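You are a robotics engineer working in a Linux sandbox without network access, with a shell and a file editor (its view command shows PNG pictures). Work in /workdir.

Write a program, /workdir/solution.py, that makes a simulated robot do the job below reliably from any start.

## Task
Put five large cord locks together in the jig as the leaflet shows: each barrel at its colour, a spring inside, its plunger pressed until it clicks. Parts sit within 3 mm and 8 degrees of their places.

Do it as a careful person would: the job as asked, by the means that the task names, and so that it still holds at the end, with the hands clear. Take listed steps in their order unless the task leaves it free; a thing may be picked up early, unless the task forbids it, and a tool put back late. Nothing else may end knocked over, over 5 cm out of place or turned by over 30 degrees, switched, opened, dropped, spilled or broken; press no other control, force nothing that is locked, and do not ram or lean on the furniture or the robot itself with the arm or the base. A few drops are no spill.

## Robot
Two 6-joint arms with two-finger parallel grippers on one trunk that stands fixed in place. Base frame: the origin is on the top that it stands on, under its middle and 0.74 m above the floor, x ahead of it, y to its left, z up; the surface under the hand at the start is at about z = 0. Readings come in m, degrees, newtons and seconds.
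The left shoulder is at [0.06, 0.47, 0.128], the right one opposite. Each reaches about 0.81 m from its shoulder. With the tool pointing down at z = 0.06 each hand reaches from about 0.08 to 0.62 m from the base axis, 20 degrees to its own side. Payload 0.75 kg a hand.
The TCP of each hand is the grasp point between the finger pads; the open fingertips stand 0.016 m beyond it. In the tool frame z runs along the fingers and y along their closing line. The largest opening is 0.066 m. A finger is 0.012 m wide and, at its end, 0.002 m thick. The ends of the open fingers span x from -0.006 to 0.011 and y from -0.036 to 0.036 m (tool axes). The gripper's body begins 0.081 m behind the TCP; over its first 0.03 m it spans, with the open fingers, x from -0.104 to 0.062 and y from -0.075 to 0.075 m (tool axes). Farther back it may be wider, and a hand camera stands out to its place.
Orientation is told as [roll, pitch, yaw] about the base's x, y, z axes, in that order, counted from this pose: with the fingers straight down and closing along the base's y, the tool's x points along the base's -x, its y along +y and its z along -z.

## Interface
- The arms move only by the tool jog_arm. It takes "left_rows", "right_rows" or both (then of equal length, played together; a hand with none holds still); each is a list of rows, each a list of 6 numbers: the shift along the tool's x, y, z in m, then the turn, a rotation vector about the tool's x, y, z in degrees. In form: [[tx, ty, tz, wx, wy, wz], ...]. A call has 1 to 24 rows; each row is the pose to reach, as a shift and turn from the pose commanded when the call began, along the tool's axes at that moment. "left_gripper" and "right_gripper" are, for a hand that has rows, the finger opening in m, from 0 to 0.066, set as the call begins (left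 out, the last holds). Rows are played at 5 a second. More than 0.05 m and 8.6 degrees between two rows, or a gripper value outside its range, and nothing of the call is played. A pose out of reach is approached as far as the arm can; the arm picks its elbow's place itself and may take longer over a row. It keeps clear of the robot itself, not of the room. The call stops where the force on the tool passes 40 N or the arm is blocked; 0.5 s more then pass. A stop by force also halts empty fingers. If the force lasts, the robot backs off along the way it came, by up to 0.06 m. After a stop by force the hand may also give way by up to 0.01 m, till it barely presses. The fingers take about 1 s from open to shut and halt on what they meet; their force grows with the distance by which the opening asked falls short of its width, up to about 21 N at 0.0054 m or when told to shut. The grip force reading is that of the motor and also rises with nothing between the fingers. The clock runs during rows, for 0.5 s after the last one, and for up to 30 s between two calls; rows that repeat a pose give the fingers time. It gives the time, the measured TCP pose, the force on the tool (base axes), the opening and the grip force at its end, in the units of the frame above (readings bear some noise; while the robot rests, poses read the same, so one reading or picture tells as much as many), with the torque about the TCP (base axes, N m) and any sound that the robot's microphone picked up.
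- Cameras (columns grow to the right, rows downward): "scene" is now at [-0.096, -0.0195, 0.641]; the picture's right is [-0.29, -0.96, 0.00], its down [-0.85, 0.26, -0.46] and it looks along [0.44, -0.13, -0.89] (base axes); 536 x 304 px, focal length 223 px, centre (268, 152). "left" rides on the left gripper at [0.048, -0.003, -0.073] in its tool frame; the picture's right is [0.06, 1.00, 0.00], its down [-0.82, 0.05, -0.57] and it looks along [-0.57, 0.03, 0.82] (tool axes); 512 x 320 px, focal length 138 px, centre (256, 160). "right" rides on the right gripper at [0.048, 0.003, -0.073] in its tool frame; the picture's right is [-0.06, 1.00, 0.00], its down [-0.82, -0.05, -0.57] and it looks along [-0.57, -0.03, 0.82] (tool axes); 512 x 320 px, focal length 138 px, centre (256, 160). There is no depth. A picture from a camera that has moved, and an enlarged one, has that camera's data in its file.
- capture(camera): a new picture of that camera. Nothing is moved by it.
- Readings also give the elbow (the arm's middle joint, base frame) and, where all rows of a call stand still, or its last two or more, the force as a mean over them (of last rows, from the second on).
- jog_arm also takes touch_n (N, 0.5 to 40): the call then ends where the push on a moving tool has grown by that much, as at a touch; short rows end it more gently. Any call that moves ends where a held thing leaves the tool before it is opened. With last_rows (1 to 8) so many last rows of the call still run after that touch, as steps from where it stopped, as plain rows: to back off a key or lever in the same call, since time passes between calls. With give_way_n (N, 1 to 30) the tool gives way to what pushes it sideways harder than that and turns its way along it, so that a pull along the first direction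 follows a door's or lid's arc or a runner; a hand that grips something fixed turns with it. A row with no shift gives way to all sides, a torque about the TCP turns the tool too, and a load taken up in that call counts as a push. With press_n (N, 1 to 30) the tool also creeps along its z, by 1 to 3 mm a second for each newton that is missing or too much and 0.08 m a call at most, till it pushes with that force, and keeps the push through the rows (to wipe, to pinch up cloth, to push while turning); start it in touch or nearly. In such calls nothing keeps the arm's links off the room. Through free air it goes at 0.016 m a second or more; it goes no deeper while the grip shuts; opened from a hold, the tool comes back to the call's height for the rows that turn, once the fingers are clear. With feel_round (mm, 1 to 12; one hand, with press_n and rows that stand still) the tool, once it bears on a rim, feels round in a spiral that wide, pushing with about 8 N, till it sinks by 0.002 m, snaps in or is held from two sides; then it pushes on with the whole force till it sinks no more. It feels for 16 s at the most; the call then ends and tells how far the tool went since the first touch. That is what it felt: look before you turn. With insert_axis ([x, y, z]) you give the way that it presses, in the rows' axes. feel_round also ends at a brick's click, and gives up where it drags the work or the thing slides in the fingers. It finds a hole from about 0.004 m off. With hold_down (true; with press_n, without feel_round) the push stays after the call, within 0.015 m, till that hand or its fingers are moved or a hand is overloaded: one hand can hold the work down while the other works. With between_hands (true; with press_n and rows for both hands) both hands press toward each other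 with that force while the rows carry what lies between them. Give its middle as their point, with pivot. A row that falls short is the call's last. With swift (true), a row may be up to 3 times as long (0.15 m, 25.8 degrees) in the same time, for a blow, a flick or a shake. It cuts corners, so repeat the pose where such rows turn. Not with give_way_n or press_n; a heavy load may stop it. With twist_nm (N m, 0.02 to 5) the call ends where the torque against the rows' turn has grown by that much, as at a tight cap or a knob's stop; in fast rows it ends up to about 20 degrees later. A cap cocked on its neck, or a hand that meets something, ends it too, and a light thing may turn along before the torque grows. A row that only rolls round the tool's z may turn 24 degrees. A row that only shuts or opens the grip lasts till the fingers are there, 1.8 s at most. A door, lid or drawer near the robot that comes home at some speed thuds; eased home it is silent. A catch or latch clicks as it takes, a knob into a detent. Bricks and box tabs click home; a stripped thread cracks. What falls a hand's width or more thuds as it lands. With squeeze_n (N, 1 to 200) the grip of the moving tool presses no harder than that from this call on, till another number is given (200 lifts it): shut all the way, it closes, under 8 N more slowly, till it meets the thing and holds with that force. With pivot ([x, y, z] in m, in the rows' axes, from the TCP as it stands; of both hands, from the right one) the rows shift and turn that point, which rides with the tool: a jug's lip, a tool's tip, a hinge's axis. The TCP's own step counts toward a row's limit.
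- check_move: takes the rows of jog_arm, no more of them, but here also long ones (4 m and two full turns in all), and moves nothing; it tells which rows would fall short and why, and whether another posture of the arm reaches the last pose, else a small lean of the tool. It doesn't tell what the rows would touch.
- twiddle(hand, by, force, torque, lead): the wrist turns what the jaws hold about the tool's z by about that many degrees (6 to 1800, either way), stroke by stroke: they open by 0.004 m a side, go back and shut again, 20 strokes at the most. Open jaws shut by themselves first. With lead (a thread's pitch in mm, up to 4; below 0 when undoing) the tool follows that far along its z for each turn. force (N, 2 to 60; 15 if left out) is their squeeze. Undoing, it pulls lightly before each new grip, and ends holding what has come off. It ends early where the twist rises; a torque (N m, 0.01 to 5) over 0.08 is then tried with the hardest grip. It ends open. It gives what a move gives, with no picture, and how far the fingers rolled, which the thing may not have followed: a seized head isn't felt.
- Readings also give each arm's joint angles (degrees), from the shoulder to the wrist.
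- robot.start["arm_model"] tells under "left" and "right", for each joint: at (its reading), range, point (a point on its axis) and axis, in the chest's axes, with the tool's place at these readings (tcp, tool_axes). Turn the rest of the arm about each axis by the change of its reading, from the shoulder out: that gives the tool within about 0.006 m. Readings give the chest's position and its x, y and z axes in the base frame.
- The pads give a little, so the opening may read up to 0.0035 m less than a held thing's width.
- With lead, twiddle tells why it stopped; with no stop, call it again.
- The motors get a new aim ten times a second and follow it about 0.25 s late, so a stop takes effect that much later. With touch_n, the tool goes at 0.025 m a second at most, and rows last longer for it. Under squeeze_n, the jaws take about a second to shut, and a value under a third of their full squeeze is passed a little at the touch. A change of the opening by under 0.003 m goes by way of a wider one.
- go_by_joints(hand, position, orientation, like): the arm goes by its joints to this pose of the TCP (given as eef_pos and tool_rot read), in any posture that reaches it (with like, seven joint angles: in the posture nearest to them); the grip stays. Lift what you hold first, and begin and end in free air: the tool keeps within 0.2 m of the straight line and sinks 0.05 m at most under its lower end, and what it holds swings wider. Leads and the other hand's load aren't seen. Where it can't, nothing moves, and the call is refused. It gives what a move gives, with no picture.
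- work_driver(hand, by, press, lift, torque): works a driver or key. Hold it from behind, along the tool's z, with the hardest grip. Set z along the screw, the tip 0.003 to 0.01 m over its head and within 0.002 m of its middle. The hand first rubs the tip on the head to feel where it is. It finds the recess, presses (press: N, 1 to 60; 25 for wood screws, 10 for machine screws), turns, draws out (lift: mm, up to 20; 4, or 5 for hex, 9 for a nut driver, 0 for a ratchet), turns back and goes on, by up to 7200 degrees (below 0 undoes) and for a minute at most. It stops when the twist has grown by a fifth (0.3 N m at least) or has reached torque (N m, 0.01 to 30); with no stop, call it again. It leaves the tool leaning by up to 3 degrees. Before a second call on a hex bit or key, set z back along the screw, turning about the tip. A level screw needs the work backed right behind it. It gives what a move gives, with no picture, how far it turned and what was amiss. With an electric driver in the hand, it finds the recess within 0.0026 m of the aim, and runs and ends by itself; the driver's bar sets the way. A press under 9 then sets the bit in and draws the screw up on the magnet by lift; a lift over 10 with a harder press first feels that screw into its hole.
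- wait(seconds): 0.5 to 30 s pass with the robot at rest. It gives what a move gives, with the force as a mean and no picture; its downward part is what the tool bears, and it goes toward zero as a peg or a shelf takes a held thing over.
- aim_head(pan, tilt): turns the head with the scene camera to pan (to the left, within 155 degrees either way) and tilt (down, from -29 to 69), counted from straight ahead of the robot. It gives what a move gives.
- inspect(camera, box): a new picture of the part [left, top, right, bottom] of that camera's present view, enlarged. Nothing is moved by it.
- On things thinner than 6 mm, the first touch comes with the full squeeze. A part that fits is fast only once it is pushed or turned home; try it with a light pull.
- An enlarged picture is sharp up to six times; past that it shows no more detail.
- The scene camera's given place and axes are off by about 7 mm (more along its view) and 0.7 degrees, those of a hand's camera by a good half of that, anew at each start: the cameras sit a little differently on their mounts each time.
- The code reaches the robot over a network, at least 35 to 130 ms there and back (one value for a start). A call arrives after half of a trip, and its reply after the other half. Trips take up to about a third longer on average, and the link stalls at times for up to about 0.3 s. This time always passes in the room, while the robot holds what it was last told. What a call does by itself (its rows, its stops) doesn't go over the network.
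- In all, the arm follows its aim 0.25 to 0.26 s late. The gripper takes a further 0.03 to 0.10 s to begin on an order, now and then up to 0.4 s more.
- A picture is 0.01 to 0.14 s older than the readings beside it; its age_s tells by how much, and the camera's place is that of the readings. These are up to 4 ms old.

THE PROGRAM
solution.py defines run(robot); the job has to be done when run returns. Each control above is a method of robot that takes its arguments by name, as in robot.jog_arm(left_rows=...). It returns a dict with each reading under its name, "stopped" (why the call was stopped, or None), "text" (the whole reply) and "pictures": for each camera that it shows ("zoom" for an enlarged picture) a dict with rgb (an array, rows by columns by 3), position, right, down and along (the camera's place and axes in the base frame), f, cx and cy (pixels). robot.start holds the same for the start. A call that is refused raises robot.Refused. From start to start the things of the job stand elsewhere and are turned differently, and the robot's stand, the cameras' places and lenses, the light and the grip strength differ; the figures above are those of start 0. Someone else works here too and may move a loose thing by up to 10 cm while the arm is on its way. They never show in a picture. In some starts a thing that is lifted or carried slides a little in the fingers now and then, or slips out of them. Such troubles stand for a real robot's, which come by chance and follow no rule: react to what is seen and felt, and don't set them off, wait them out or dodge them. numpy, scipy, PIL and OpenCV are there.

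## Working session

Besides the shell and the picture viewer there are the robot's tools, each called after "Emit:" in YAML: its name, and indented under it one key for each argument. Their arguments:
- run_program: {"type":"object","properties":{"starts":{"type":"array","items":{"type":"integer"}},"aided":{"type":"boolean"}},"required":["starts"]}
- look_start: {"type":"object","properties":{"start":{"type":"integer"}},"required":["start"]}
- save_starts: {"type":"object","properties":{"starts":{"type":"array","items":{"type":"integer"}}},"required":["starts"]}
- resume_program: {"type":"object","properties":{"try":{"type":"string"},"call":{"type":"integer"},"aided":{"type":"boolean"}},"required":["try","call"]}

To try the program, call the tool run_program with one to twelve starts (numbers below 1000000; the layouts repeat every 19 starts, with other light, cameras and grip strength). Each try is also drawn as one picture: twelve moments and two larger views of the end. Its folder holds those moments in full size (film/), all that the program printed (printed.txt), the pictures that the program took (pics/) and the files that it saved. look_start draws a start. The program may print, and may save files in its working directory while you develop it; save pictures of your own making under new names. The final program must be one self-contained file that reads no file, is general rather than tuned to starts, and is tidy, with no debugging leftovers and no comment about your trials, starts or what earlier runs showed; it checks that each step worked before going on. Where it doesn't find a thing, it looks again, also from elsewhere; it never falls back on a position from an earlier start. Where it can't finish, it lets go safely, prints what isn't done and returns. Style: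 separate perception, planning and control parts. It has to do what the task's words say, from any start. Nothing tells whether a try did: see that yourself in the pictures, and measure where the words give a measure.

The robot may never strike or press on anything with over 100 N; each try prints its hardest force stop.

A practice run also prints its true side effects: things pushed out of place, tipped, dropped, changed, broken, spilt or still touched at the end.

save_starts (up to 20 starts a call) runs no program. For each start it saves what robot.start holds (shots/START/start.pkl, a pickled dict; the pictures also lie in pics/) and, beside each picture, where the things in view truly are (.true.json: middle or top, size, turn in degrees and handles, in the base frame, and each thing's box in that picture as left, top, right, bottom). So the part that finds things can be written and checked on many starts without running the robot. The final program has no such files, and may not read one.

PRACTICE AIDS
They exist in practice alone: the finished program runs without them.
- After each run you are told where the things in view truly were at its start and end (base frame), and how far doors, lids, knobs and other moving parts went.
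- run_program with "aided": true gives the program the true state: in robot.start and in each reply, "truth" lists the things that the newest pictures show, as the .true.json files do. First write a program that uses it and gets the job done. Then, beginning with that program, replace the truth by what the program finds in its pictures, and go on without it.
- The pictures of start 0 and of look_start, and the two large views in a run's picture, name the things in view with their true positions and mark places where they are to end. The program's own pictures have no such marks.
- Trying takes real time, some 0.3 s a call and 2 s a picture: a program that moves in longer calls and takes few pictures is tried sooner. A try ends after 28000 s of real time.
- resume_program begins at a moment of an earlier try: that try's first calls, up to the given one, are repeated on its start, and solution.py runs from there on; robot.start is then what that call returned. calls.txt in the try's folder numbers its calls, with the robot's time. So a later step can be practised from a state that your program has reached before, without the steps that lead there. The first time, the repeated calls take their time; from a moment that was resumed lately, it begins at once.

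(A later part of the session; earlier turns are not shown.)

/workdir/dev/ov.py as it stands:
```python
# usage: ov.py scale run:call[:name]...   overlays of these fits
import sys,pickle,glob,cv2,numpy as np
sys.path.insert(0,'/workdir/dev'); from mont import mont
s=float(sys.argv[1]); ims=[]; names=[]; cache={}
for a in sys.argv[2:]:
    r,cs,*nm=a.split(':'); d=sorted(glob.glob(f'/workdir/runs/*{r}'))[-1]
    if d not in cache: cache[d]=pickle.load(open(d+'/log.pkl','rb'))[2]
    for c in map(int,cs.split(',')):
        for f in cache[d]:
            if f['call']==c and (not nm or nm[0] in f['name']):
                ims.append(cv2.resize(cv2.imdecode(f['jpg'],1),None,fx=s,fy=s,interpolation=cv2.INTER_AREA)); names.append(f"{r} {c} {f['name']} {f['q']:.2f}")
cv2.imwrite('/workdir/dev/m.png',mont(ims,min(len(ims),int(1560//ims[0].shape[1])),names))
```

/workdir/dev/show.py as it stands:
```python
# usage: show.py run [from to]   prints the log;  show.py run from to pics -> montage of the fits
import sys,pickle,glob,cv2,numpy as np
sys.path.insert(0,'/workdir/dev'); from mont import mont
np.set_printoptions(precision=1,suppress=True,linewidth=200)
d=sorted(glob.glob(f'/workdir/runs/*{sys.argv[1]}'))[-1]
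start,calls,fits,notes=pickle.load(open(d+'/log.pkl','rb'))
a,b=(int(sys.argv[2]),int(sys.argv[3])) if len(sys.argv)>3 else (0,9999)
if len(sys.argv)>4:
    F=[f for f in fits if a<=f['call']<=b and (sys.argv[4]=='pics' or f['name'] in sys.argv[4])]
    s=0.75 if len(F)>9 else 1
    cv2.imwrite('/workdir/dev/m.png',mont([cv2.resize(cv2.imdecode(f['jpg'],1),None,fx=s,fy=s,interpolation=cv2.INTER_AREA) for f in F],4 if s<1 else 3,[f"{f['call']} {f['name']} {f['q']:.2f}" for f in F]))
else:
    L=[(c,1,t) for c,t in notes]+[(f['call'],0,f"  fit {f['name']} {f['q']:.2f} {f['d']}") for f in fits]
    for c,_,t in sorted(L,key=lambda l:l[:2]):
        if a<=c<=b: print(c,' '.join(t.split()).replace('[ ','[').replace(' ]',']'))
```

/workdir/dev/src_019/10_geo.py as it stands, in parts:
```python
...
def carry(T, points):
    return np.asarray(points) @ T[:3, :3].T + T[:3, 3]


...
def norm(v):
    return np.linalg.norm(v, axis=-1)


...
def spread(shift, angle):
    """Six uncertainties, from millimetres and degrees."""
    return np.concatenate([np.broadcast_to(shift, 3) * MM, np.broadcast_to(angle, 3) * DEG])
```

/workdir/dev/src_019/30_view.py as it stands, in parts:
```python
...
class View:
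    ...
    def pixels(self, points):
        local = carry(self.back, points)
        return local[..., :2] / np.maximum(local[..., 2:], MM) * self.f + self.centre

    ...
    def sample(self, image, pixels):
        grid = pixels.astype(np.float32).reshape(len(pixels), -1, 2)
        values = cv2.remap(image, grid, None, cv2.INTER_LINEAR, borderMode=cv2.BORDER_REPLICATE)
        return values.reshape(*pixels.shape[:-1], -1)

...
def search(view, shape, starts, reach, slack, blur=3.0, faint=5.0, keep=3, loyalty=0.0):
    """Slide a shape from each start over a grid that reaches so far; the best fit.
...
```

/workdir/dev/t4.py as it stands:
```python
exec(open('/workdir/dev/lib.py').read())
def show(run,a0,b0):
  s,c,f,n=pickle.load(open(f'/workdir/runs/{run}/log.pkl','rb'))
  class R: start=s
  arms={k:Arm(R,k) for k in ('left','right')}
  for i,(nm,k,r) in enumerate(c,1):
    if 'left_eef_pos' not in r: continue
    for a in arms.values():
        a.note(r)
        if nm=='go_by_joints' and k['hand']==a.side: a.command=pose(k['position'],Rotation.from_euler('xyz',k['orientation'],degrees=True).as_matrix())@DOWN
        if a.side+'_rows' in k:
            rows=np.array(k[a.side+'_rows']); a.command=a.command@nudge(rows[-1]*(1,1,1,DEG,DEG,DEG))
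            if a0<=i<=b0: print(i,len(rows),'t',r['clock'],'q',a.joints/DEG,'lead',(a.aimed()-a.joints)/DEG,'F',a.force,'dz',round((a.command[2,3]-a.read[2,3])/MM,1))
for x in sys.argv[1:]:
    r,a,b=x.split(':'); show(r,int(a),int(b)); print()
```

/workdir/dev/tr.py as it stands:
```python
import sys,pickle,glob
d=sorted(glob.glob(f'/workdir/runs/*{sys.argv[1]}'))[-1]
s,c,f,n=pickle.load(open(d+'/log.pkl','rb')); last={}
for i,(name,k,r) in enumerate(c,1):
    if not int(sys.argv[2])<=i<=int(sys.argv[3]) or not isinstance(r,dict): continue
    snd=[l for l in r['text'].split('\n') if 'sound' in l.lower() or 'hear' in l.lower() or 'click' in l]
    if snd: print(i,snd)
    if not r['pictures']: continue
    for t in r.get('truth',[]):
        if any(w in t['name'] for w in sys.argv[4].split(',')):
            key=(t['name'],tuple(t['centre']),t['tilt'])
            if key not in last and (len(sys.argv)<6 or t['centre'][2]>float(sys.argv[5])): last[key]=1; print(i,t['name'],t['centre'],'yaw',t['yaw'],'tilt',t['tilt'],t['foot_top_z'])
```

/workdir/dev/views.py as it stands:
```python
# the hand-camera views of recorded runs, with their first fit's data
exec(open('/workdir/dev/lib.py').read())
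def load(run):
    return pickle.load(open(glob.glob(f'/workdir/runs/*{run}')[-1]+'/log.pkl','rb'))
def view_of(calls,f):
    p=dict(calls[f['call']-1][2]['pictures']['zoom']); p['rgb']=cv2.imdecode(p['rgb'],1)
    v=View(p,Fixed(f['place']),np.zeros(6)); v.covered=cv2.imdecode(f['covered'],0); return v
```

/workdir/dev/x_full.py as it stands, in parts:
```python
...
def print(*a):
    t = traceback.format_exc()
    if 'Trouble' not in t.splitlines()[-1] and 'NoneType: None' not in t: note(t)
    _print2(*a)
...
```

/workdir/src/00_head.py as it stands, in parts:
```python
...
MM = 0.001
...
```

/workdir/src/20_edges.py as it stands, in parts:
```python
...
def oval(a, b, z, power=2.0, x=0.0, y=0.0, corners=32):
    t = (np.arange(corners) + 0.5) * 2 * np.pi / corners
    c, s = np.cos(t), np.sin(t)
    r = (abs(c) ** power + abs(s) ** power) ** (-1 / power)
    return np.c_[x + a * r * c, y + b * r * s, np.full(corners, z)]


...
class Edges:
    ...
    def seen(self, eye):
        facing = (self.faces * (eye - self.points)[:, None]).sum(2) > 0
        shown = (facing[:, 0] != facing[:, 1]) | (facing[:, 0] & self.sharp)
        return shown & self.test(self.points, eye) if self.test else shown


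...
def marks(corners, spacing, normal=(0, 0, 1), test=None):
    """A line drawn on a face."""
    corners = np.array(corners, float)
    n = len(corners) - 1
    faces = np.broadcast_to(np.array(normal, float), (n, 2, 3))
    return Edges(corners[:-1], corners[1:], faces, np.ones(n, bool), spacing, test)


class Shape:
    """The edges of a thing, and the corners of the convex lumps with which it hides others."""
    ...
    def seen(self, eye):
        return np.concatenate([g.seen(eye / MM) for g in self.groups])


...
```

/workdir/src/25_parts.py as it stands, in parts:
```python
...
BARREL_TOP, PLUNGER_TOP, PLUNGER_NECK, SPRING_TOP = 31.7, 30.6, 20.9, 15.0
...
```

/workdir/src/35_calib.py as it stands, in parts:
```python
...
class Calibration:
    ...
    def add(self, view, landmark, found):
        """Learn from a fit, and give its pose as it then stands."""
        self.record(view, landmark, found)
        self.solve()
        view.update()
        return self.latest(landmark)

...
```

View /workdir/dev/m.png

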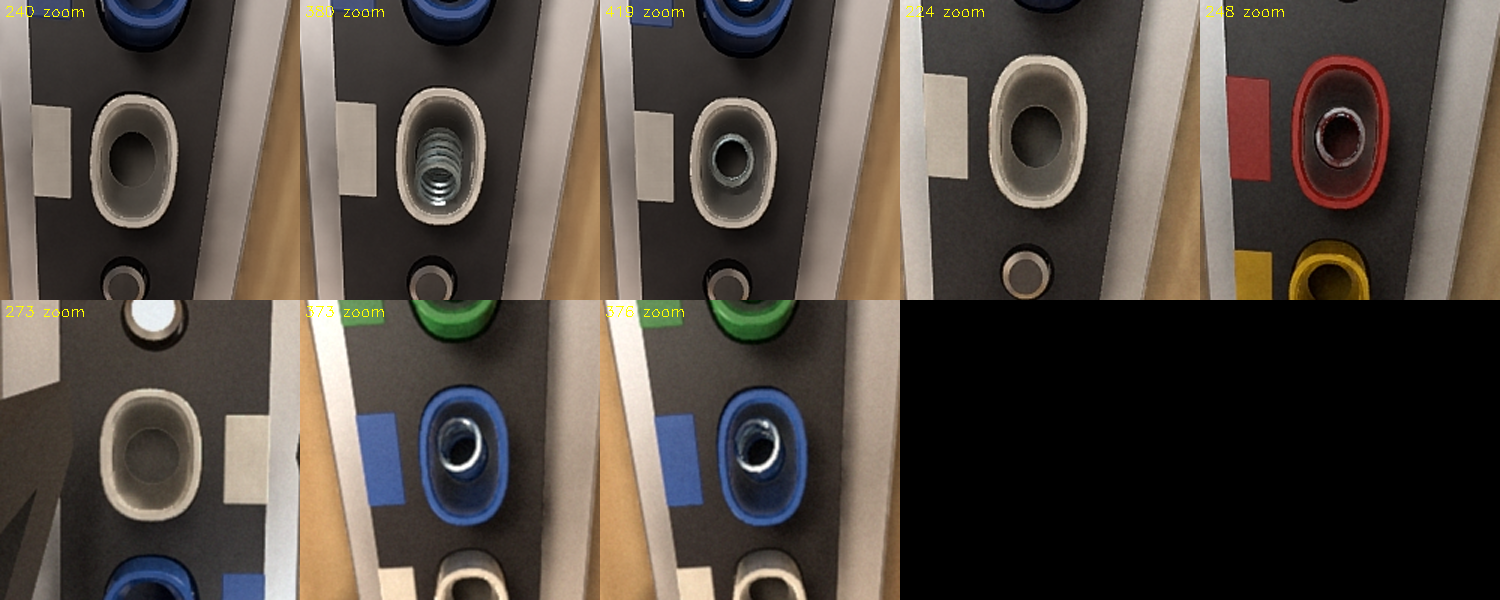

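```bash
cd /workdir; python - <<'E'
import pickle,glob,re,numpy as np
for d in sorted(glob.glob('/workdir/runs/020_*')):
    s,c,F,n=pickle.load(open(d+'/log.pkl','rb')); L=[(cc,t) for cc,t in n if t[:4] in('land','glid','PLAN')]
    on=False
    for i,(cc,t) in enumerate(L):
        on|=t.startswith('PLAN')
        if not on or t.startswith('PLAN'): continue
        v=np.array(list(map(float,re.findall(r'-?\d+\.?\d*',t)))); p=L[i-1][1]
        if p.startswith('land'):
            w=np.array(list(map(float,re.findall(r'-?\d+\.?\d*',p))))
            if t.startswith('glide') and v[2]<-4.5 and v[8]>-1.5: print(d[-7:],cc,'glide',v[:3],'after',w[:3],w[6:])
            if t.startswith('land') and v[2]<-4.5 and abs(v[6:]-w[6:])[[0,5]].max()<4: print(d[-7:],cc,'land',v[:3],v[6:],'after',w[:3],w[6:])
E
cat > dev/t10.py <<'E'
exec(open('/workdir/dev/views.py').read())
ring=oval(4.63,4.63,SPRING_TOP-0.7); BORE=Shape('bore',[marks(np.vstack([ring,ring[:1]]),1.2)],[[ring]])
for run in sys.argv[1:]:
    s,c,F,n=load(run); out=[]; seen=set()
    for f in F:
        if f['name']=='spring' and 0.015<f['starts'][0][2,3]<0.03 and f['call'] not in seen:
            seen.add(f['call']); v=view_of(c,f); g=search(v,BORE,[f['pose']],(0,0,0),spread(0.3,1),1.5,5); out.append(f"{f['q']:.2f}/{g.quality:.2f}")
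    print(run[-7:],*out)
E
python dev/t10.py 020_start{6,7,8,12,17,18} 019_start{3,6,9,10,11,13,14,15,16}
```

```text
start12 382 land [-1.8  1.7 -5.5] [ 51.  19.  89.  -4.  72. -40.] after [-1.5  1.1 -1.7] [ 48.  12.  98.  -4.  69. -43.]
start18 147 glide [-0.6  0.3 -5.5] after [-0.2 -0.4  0. ] [ 56.  37.  64.   8.  71. 143.]
start18 176 glide [-0.3  1.2 -4.9] after [-0.4 -0.2  1.3] [ 56.  36.  68.  16.  59. 140.]
start18 280 glide [-1.6  1.6 -5.3] after [-0.6 -0.4  1. ] [ 48.  40.  68.  14.  55. -36.]
_start6 549 glide [ 1.  -1.5 -8.7] after [0.3 0.1 1.5] [ 48.  18.  94.   7.  63. 132.]
_start6 0.38/0.17 0.85/0.71 0.91/0.75 0.81/0.77 0.95/0.77 0.97/0.71
_start7 0.73/0.33 0.88/0.81 0.94/0.71 0.86/0.72 0.85/0.67 0.96/0.67
_start8 0.58/0.30 0.87/0.74 0.92/0.71 0.97/0.70 0.63/0.61 0.79/0.59 0.95/0.52
start12 0.72/0.44 0.79/0.92 0.93/0.78 0.95/0.85 0.87/0.70 0.75/0.62 0.77/0.61 0.89/0.70
start17 0.56/0.19 0.89/0.66 0.95/0.52 0.86/0.70 0.96/0.70 0.96/0.71
start18 0.33/0.12 0.87/0.74 0.84/0.92 0.84/0.74 0.94/0.64 0.95/0.51
_start3 0.91/0.64 0.92/0.62 0.88/0.74 0.86/0.89 0.96/0.60
_start6 0.86/0.56 0.91/0.81 0.95/0.70 0.89/0.84 0.91/0.79
_start9 0.90/0.76 0.91/0.69 0.88/0.70 0.88/0.62 0.95/0.61
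start10 0.88/0.86 0.87/0.69 0.82/0.75 0.78/0.86 0.98/0.66
start11 0.90/0.61 0.89/0.57 0.92/0.70 0.88/0.58 0.65/0.52
start13 0.76/0.84 0.95/0.59 0.89/0.65 0.95/0.82 0.90/0.84
start14 0.89/0.78 0.95/0.71 0.67/0.68 0.89/0.61 0.94/0.49
start15 0.88/0.72 0.95/0.68 0.89/0.69 0.92/0.66 0.89/0.60
start16 0.88/0.64 0.80/0.73 0.94/0.84 0.72/0.70 0.94/0.63
```

```bash
cd /workdir; python dev/t4.py 020_start6:540:552 020_start18:141:148 020_start18:277:281 | cut -c1-150; cat > dev/t10.py <<'E'
exec(open('/workdir/dev/views.py').read())
for run in sys.argv[1:]:
    s,c,F,n=load(run); out=[]; seen=set()
    for f in F:
        if f['name']=='spring' and 0.015<f['starts'][0][2,3]<0.03 and f['call'] not in seen:
            seen.add(f['call']); v=view_of(c,f)
            pts=np.concatenate([oval(r,r,SPRING_TOP) for r in (1,2,3,4,4.5,5)])*MM
            t=v.sample(v.tone,v.pixels(carry(f['starts'][0],pts))[None])[0]
            out.append(f"{np.percentile(norm(t-np.median(t,0)),85):.0f}")
    print(run[-7:],*out,end=' | ')
E
python dev/t10.py 020_start{6,7,8,12,17,18} 019_start{3,6,9,10,11,13,14,15,16}
```

```text
542 9 t 952.4 q [ 48.   17.4  95.1   6.9  61.2 131.8] lead [-0.2  -0.04 -0.61  0.2   0.41 -0.1 ] F [-0.5 -0.3  1.9] dz 3.5
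543 9 t 954.8 q [ 48.   17.4  94.7   7.1  61.7 131.6] lead [-0.17  0.08 -0.51  0.04  0.24  0.01] F [1.5 0.8 2.8] dz 1.9
546 9 t 958.7 q [ 48.   17.8  94.2   6.9  62.5 131.6] lead [-0.17 -0.04 -0.34  0.15  0.08 -0.11] F [0.3 1.2 3.5] dz 1.6
549 4 t 961.5 q [ 44.   15.9 102.8  18.8  51.6 118.7] lead [-0.06 -1.37 -0.11  0.55 -0.11 -0.28] F [6.3 5.  0.5] dz 10.8
550 3 t 962.7 q [ 43.9  15.4 104.   20.   49.5 117.7] lead [ 0.15 -0.97  0.04  0.48 -0.42 -0.56] F [3.  2.6 4.9] dz 7.9
551 2 t 963.8 q [ 44.   15.3 104.3  20.   49.1 117.4] lead [ 0.26 -0.56 -0.17  0.36 -0.18 -0.46] F [3.9 1.8 6.3] dz 5.4
552 2 t 964.8 q [ 44.   15.3 104.3  20.   49.  117.4] lead [ 0.37 -0.09 -0.34  0.27  0.08 -0.4 ] F [ 0.9 -1.1  5.9] dz 2.7

141 9 t 249.9 q [ 56.4  36.4  66.1   8.5  69.2 142.5] lead [-0.09 -0.27 -0.17  0.04  0.01  0.11] F [ 0.3 -0.1  2.7] dz 3.6
144 9 t 253.1 q [ 56.4  37.3  64.4   8.3  71.1 142.7] lead [-0.14 -0.29 -0.1   0.21 -0.06 -0.1 ] F [ 0.6 -1.5  2.6] dz 3.8
147 3 t 255.0 q [ 56.2  37.5  66.4   8.8  68.7 142. ] lead [-0.1  -0.94 -0.01  0.12 -0.11 -0.12] F [ 4.1 -5.8  1.5] dz 8.9
148 2 t 256.0 q [ 56.2  37.5  67.4   8.8  67.3 141.8] lead [-0.05 -1.12 -0.04  0.09 -0.12 -0.09] F [ 3.4 -4.8  1.6] dz 10.8

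277 5 t 483.6 q [ 47.5  40.4  67.2  14.3  55.8 -36. ] lead [-0.13 -0.39  0.34  0.55 -0.85 -0.32] F [-0.2  0.4  3. ] dz 3.1
278 5 t 485.2 q [ 47.7  39.9  68.2  14.3  54.9 -35.9] lead [-0.31 -0.07 -0.2   0.62 -0.35 -0.42] F [ 1.6 -1.4  3.8] dz 2.4
280 3 t 487.0 q [ 47.6  41.1  68.3  14.6  54.6 -36. ] lead [-0.2  -0.35 -0.63  0.35 -0.27 -0.22] F [-4.9  6.1  0.9] dz 7.8
281 2 t 487.9 q [ 47.5  41.4  68.2  14.8  54.  -36.1] lead [ 0.01 -0.4  -0.49  0.01 -0.58 -0.17] F [-6.6  7.8  0.5] dz 7.5

_start6 14 116 111 131 117 113 | _start7 47 86 102 123 95 113 | _start8 14 136 107 113 147 144 107 | start12 54 107 107 117 98 57 51 88 | start17 25 125 107 104 110 95 | start18 13 98 99 106 122 106 | _start3 111 120 94 79 105 | _start6 162 112 169 123 99 | _start9 114 103 123 110 118 | start10 110 98 80 90 108 | start11 120 115 113 88 83 | start13 106 111 102 69 89 | start14 149 140 112 99 88 | start15 125 121 80 119 107 | start16 103 75 135 84 126 | 
```

```bash
cd /workdir; python dev/show.py 020_start6 527 560 | grep -v "fit jig" | cut -c1-110; python dev/tr.py 020_start6 527 560 "white lock plunger"; python dev/ov.py 0.75 020_start6:530,533,537,540,544,547:plunger
```

```text
527 glide r [-0.5 -1.2 -1.] [0.1 0.3 0.1] F [0.3 0.6 2.7] w 33.5
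529 glide r [-1.6 -1.5 3.5] [0.1 0.4 0.3] F [0.3 -0.2 -5.2] w 18.4
530 fit plunger 0.64 [-0.2 0.4 -0.3 -0.5 0.2 -0.3]
530 held [0.5 -0. 19.3] [10.1 0.4]
532 land r [-2.3 1.2 -3.1] [0.2 -0.5 -0.3] q [49. 16. 91. 6. 68. 134.]
533 fit plunger 0.71 [0. 0.1 -0. 0.2 0.1 0.]
533 held [0.5 0. 19.3] [10. 0.2]
535 land r [1. -1.4 0.8] [0.1 0.2 0.1] q [48. 18. 94. 7. 63. 132.]
536 land r [-0.3 -0.5 0.7] [-0.1 0.3 0.4] q [48. 18. 95. 7. 62. 133.]
537 fit plunger 0.70 [0.1 -0.3 0.5 -0.5 -0.3 -0.4]
537 held [0.6 -0.1 18.8] [10.3 0.7]
539 land r [-0.2 -0.6 -0.4] [-0.2 0.1 0.2] q [48. 17. 95. 6. 61. 132.]
540 fit plunger 0.67 [-0.1 0.3 0.4 0.6 0. 0.1]
540 held [0.8 0. 18.4] [10.3 0.1]
542 land r [0.1 -1. -0.9] [-0.2 0.1 0.2] q [48. 17. 95. 7. 61. 132.]
543 land r [-0.1 -0.2 1.2] [-0. 0.1 0.] q [48. 17. 95. 7. 62. 132.]
544 fit plunger 0.72 [-0.1 0.1 -0.1 0.2 0.4 -0.1]
544 held [0.8 0.1 18.5] [10. -0.1]
546 land r [0.3 0.1 1.5] [-0.1 0.1 -0.] q [48. 18. 94. 7. 63. 132.]
547 fit plunger 0.70 [2.5 0.5 4.7 0.1 -11. -1.2]
547 held [2. 0.6 14.3] [21. 0.1]
549 glide r [1. -1.5 -8.7] [0.7 -1. 0.3] F [6.3 5. 0.5] w 18.4
549 EXP False
550 glide r [1.1 -0.3 3.9] [-0.2 0.2 0.4] F [3. 2.6 4.9] w 18.4
551 glide r [0.7 -0.2 2.5] [-0.4 0.4 0.1] F [3.9 1.8 6.3] w 18.4
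552 glide r [0.6 -0. 2.9] [-0.4 0.4 0.1] F [0.9 -1.1 5.9] w 18.4
553 glide r [0.2 -0. 2.8] [-0.3 0.3 -0.1] F [-2.6 -4.7 6.7] w 18.4
554 glide r [0.6 0.4 2.7] [-0.2 0.4 -0.1] F [-4.1 -6.5 8.3] w 18.4
555 glide r [0.6 2. 3.] [0. 0.4 -0.1] F [-5.5 -5.8 11.9] w 18.4
556 glide r [0.3 2.9 2.8] [-0.3 0.2 -0.2] F [0.4 -2.2 15.2] w 18.4
557 glide r [0.1 -0.2 0.3] [0.2 0.1 0.1] F [-2. -2.2 5.2] w 18.4
559 glide r [-2.8 -1. -0.2] [0.8 -0.4 -0.1] F [0.6 -0.3 -4.7] w 33.2
560 gap white plunger 1.4
560 SEATED white plunger True False clicked
530 white lock plunger [0.252, -0.294, 0.109] yaw -86.0 tilt 1 [0.093, 0.125]
533 white lock plunger [0.338, -0.116, 0.102] yaw 90.0 tilt 1 [0.086, 0.118]
534 white lock plunger [0.339, -0.116, 0.102] yaw 90.0 tilt 1 [0.086, 0.118]
537 white lock plunger [0.34, -0.117, 0.07] yaw 89.0 tilt 0 [0.054, 0.086]
540 white lock plunger [0.34, -0.118, 0.067] yaw 90.0 tilt 0 [0.052, 0.083]
544 white lock plunger [0.341, -0.117, 0.07] yaw 90.0 tilt 1 [0.054, 0.086]
547 white lock plunger [0.341, -0.117, 0.07] yaw 90.0 tilt 0 [0.054, 0.085]
548 white lock plunger [0.341, -0.117, 0.069] yaw 90.0 tilt 0 [0.054, 0.085]
555 ['heard: snap']
560 white lock plunger [0.34, -0.116, 0.051] yaw 91.0 tilt 0 [0.035, 0.067]
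```

View /workdir/dev/m.png

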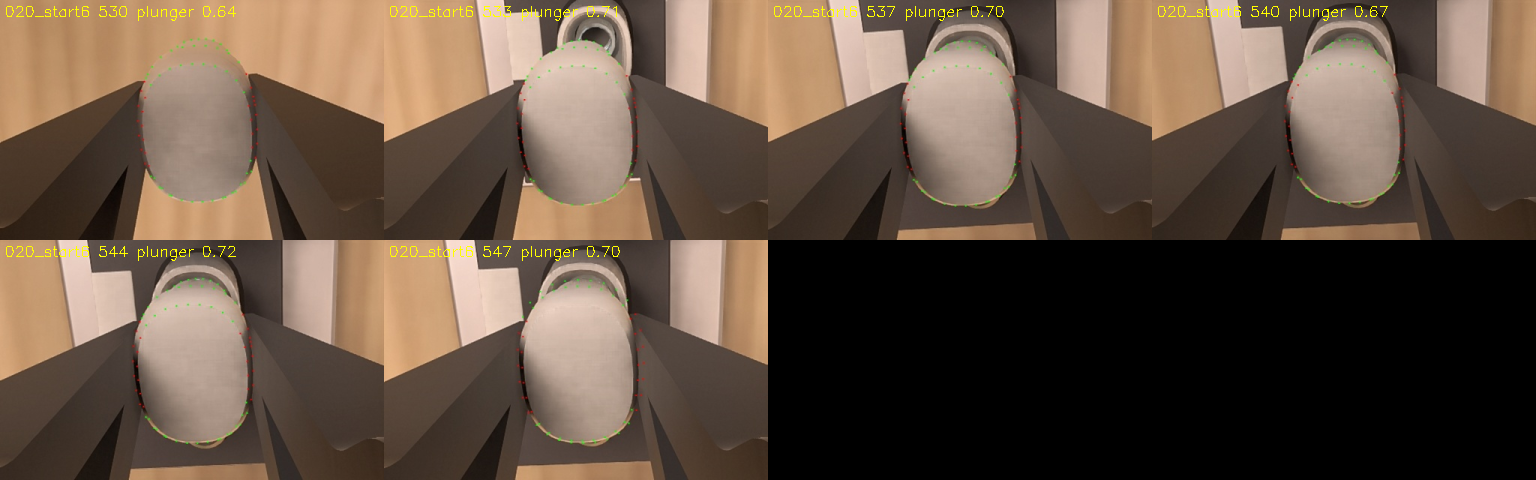

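```bash
cd /workdir && ls && wc -l src/*.py && cat src/00_head.py src/10_geo.py src/20_edges.py src/25_parts.py
```

```text
dev
pics
runs
shots
solution.py
src
start0
   25 src/00_head.py
   85 src/10_geo.py
  115 src/20_edges.py
  102 src/25_parts.py
  204 src/30_view.py
  164 src/35_calib.py
  155 src/40_find.py
  240 src/45_bench.py
  214 src/50_control.py
  199 src/60_plan.py
  373 src/70_job.py
 1876 total
"""Put five cord locks together in the jig, in the leaflet's order.

The file has four parts: geometry (poses and the shapes of the parts), perception
(finding and measuring things in pictures), control (the soft arms) and planning
(grasps, the steps of the job and their checks). Lengths are in metres.
"""
import contextlib
import copy
import itertools
from typing import NamedTuple

import cv2
import numpy as np
from scipy.spatial import KDTree
from scipy.spatial.transform import Rotation

MM = 0.001
DEG = np.pi / 180
COLOURS = ("red", "yellow", "green", "blue", "white")


class Trouble(Exception):
    """A step did not work."""


# ----------------------------------------------------------------------------------
# Geometry: poses
# ----------------------------------------------------------------------------------

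def pose(position=(0, 0, 0), rotation=None):
    T = np.eye(4)
    T[:3, 3] = position
    if rotation is not None:
        T[:3, :3] = rotation
    return T


def turn(vector):
    return cv2.Rodrigues(np.asarray(vector, float))[0]


def turn_vector(R):
    sine = np.array([R[2, 1] - R[1, 2], R[0, 2] - R[2, 0], R[1, 0] - R[0, 1]]) / 2
    cosine, size = (np.trace(R) - 1) / 2, np.sqrt(sine @ sine)
    if cosine < -0.9:
        return Rotation.from_matrix(R).as_rotvec()
    return sine * np.arctan2(size, cosine) / max(size, 1e-12)


def flat(x, y, z=0.0, yaw=0.0):
    """The pose of something upright."""
    return pose((x, y, z), turn((0, 0, yaw)))


def inverse(T):
    return pose(-T[:3, :3].T @ T[:3, 3], T[:3, :3].T)


def carry(T, points):
    return np.asarray(points) @ T[:3, :3].T + T[:3, 3]


def nudge(step):
    """The pose made of a shift and a rotation vector."""
    return pose(step[:3], turn(step[3:]))


def difference(A, B):
    """Shift and rotation vector that lead from A to B, in A's axes."""
    D = inverse(A) @ B
    return np.concatenate([D[:3, 3], turn_vector(D[:3, :3])])


def yaw_of(T):
    return np.arctan2(T[1, 0], T[0, 0])


def tilt_of(T):
    return np.arccos(np.clip(T[2, 2], -1, 1))


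def wrap(angle, period=2 * np.pi):
    return (angle + period / 2) % period - period / 2


def norm(v):
    return np.linalg.norm(v, axis=-1)


def unit(v):
    return v / np.maximum(norm(v)[..., None], 1e-12)


def between(A, B, share):
    return A @ nudge(share * difference(A, B))


def raised(T, height):
    return pose((0, 0, height)) @ T


def levelled(T, z=0.0):
    return flat(T[0, 3], T[1, 3], z, yaw_of(T))


def spread(shift, angle):
    """Six uncertainties, from millimetres and degrees."""
    return np.concatenate([np.broadcast_to(shift, 3) * MM, np.broadcast_to(angle, 3) * DEG])


# ----------------------------------------------------------------------------------
# Geometry: shapes, as points along their edges (drawn in millimetres)
# ----------------------------------------------------------------------------------

def oval(a, b, z, power=2.0, x=0.0, y=0.0, corners=32):
    t = (np.arange(corners) + 0.5) * 2 * np.pi / corners
    c, s = np.cos(t), np.sin(t)
    r = (abs(c) ** power + abs(s) ** power) ** (-1 / power)
    return np.c_[x + a * r * c, y + b * r * s, np.full(corners, z)]


def oblong(a, b, z, x=0.0, y=0.0):
    return np.array([(x + a, y - b, z), (x + a, y + b, z), (x - a, y + b, z), (x - a, y - b, z)])


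def through(a, b, z, power=2.0, x=0.0, y=0.0, clear=True):
    """A test whether sight lines pass through a level oval, or else past it."""
    def test(points, eye):
        share = (z - points[:, 2:]) / (eye[2] - points[:, 2:])
        crossing = (points + share * (eye - points))[:, :2]
        inside = (abs((crossing - (x, y)) / (a, b)) ** power).sum(1) < 1
        return (inside == clear) | (share[:, 0] <= 0) | (share[:, 0] >= 1)
    return test


class Edges:
    """Points along straight pieces, each with the normals of the two faces that meet there."""

    def __init__(self, starts, ends, faces, sharp, spacing, test=None):
        counts = np.maximum(np.round(norm(ends - starts) / spacing), 1).astype(int)
        piece = np.repeat(np.arange(len(starts)), counts)
        share = np.concatenate([(np.arange(n) + 0.5) / n for n in counts])[:, None]
        self.points = starts[piece] + share * (ends - starts)[piece]
        self.tangents = unit(ends - starts)[piece]
        self.faces, self.sharp, self.test = faces[piece], sharp[piece], test

    def seen(self, eye):
        facing = (self.faces * (eye - self.points)[:, None]).sum(2) > 0
        shown = (facing[:, 0] != facing[:, 1]) | (facing[:, 0] & self.sharp)
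        return shown & self.test(self.points, eye) if self.test else shown


def skin(loops, spacing, test=None, soft=(), hidden=()):
    """The edges of a surface over level loops: upward for a body, downward for a hole.

    Soft loops show only as an outline, hidden ones not at all.
    """
    loops = np.array(loops, float)
    ahead = np.roll(loops, -1, 1)
    along, middle = ahead - loops, (ahead + loops) / 2
    bands = unit(np.cross(along[:-1] + along[1:], middle[1:] - middle[:-1]))
    rise = np.sign(np.diff(loops[:, 0, 2]))
    caps = [np.broadcast_to((0, 0, s), bands[:1].shape) for s in (-rise[0], rise[-1])]
    capped = np.concatenate([caps[0], bands, caps[1]])
    pieces = []
    for i in set(range(len(loops))) - set(hidden):
        sharp = np.full(len(loops[i]), i not in soft)
        pieces.append((loops[i], ahead[i], np.stack([capped[i], capped[i + 1]], 1), sharp))
    for i, band in enumerate(bands):
        faces = np.stack([np.roll(band, 1, 0), band], 1)
        if abs(loops[i + 1, 0, 2] - loops[i, 0, 2]) > spacing:
            pieces.append((loops[i], loops[i + 1], faces, faces.prod(1).sum(1) < 0.5))
    return Edges(*map(np.concatenate, zip(*pieces)), spacing, test)


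def marks(corners, spacing, normal=(0, 0, 1), test=None):
    """A line drawn on a face."""
    corners = np.array(corners, float)
    n = len(corners) - 1
    faces = np.broadcast_to(np.array(normal, float), (n, 2, 3))
    return Edges(corners[:-1], corners[1:], faces, np.ones(n, bool), spacing, test)


class Shape:
    """The edges of a thing, and the corners of the convex lumps with which it hides others."""

    def __init__(self, name, groups, lumps, power=2.0):
        self.name, self.groups = name, groups
        self.points = np.concatenate([g.points for g in groups]) * MM
        self.tangents = np.concatenate([g.tangents for g in groups])
        self.lumps = [np.concatenate(lump) * MM for lump in lumps]
        self.corners = np.concatenate(self.lumps)
        self.size = np.ptp(self.corners, axis=0)
        self.baffles = []
        for low, high in ((lump.min(0), lump.max(0)) for lump in self.lumps):
            half, middle = (high - low)[:2] / 2 - 0.2 * MM, (high + low)[:2] / 2
            self.baffles += [through(*half, z, power, *middle, clear=False)
                             for z in np.linspace(low[2], high[2], 4)[1:]]

    def seen(self, eye):
        return np.concatenate([g.seen(eye / MM) for g in self.groups])


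class Assembly:
    """Shapes that stand together, each at its offset, and hide one another."""

    def __init__(self, members, only=None):
        self.name, self.members = "jig", members
        self.points = np.concatenate([shape.points + offset for shape, offset in members])
        self.tangents = np.concatenate([shape.tangents for shape, _ in members])
        self.lumps = [lump + offset for shape, offset in members for lump in shape.lumps]
        self.corners = np.concatenate(self.lumps)
        self.owners = np.repeat(range(len(members)), [len(shape.points) for shape, _ in members])
        self.wanted = True if only is None else np.isin(self.owners, only)

    def seen(self, eye):
        seen = np.concatenate([shape.seen(eye - offset) for shape, offset in self.members])
        seen &= self.wanted
        for index, (shape, offset) in enumerate(self.members):
            for passes in shape.baffles:
                others = seen & (self.owners != index)
                seen[others] = passes(self.points[others] - offset, eye - offset)
        return seen


# The barrels, plungers and pockets share one rounded-oblong section.
POWER = 2.5
BASE_TOP, PIN_TOP, PLATE_TOP = 18.0, 38.0, 14.0
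BARREL_TOP, PLUNGER_TOP, PLUNGER_NECK, SPRING_TOP = 31.7, 30.6, 20.9, 15.0
SPRING_SEAT, PLUNGER_SEAT = 2.5, 17.7
RIM = BASE_TOP + BARREL_TOP
POCKETS, ROW = 36.0 * np.arange(-2, 3), 2.5
PINS = ((-101.1, 4.0), (103.1, 6.0))


def section(a, b, steps, x=0.0, y=0.0, power=POWER, corners=32):
    """Loops of one section, each widened by so much and at such a height."""
    return [oval(a + more, b + more, z, power, x, y, corners) for more, z in steps]


def cross_holes(a, b, z, test=None):
    t = np.linspace(0, 2 * np.pi, 13)
    x = 4 * np.cos(t)
    y = b * (1 - abs(x / a) ** POWER) ** (1 / POWER)
    return [marks(np.c_[x, side * y, z + 4 * np.sin(t)], 5, (0, side, 0), test) for side in (-1, 1)]


def base_shape():
    block = [oblong(124.9 + d, 37.0 + d, z) for d, z in ((-0.7, 0), (0, 0.7), (0, 17.3), (-0.7, 18))]
    steps = ((0, BASE_TOP), (0, PIN_TOP - 1.6), (-1.5, PIN_TOP))
    pins = [section(r, r, steps, x, power=2, corners=16) for x, r in PINS]
    groups = [skin(block, 4, soft=range(4))] + [skin(pin, 2.5) for pin in pins]
    return Shape("base", groups, [block] + pins, power=30)


def plate_shape():
    top = PLATE_TOP
    block = [oblong(116.9, 23.4, z) for z in (0, top)]
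    groups = [skin(block, 4)]
    for x in POCKETS:
        tab = [(x - 10, -23, top), (x - 10, -13.6, top), (x + 10, -13.6, top), (x + 10, -23, top)]
        pocket = section(13.25, 10.25, ((1, top), (0, top - 1), (0, 0)), x, ROW, corners=24)
        mouth = through(13.35, 10.35, top - 1, POWER, x, ROW)
        groups += [marks(tab, 2.5), skin(pocket, 20, mouth, soft=(1, 2))]
    return Shape("nest plate", groups, [block], power=30)


def barrel_shape():
    top = BARREL_TOP
    steps = ((-0.8, 0), (0, 0.8), (0, top), (-1.3, top + 0.01), (-2.05, top - 1.05), (-2.05, top - 2))
    loops = section(13, 10, steps)
    groups = [skin(loops, 2.5, soft=(0, 1), hidden=(5,))] + cross_holes(13, 10, 23)
    return Shape("barrel", groups, [loops[:3]], POWER)


def plunger_shape():
    head = section(13, 10, ((0, PLUNGER_NECK), (0, PLUNGER_TOP - 2.1), (-0.95, PLUNGER_TOP)))
    stem = section(10.55, 7.58, ((-1, 0), (0, 1), (0, PLUNGER_NECK)))
    past = through(13, 10, PLUNGER_NECK, POWER, clear=False)
    groups = [skin(head, 2.5, soft=(1,)), skin(stem, 2.5, past, soft=(0, 1), hidden=(2,))]
    return Shape("plunger", groups + cross_holes(10.55, 7.58, 11.9, past), [head, stem], POWER)


def spring_shape():
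    def tube(radius, low, high):
        return section(radius, radius, ((0, low), (0, high)), power=2, corners=24)
    coil = skin(tube(5.83, 1.5, SPRING_TOP - 1.5), 1.2, soft=(0, 1))
    bore = skin(tube(4.63, SPRING_TOP - 0.7, 0.7), 30, through(4.7, 4.7, SPRING_TOP - 0.71), soft=(0, 1))
    return Shape("spring", [coil, bore], [tube(5.88, 0, SPRING_TOP)])


# In the tool's frame: the middle between the pads, and points on the gripper's body.
PAD = np.array([3.0, 0, 12.0]) * MM
BODY = np.array([(x, side * y, z) for x, y in ((-30, 75), (30, 75), (75, 25), (-104, 30))
                 for side in (-1, 1) for z in (-75, -110)]) * MM


def trunk_gap(tool):
    """How far the hand is from the trunk's axis, seen from above."""
    points = carry(tool, np.vstack([BODY, PAD]))[:, :2].astype(np.float32)
    return -cv2.pointPolygonTest(cv2.convexHull(points), (0, 0), True)


def swung(angle):
    """A turn by so many degrees about the line between the finger pads, in the tool's frame."""
    return pose(PAD, turn((0, angle * DEG, 0))) @ pose(-PAD)


def fingers_shape(opening):
    """The two fingers in the tool's frame, as their camera sees them."""
    tip = [(7.9, 0, 16), (-1.8, 0, 16), (-12.6, 3, -14)]
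    back = [(7.9, 2.4, 16), (12.5, 11.7, -6)]
    wedge = tip + back + [(-1.8, 2.4, 16), (18, 23, -32), (-24, 6, -45), (-24, 40, -45)]
    knuckle = [(x, y, z) for x, z in ((20, -28), (24, -50), (-20, -45)) for y in (12, 120)]
    groups, lumps = [], []
    for side in (-1, 1):
        def put(points):
            return (np.array(points, float) + (0, opening / MM / 2, 0)) * (1, side, 1)
        groups += [marks(put(line), 1.5, (0, 0, -1)) for line in (tip, back)]
        lumps += [[put(wedge)], [put(knuckle)]]
    return Shape("fingers", groups, lumps)


BASE, PLATE = base_shape(), plate_shape()
BARREL, PLUNGER, SPRING = barrel_shape(), plunger_shape(), spring_shape()
```

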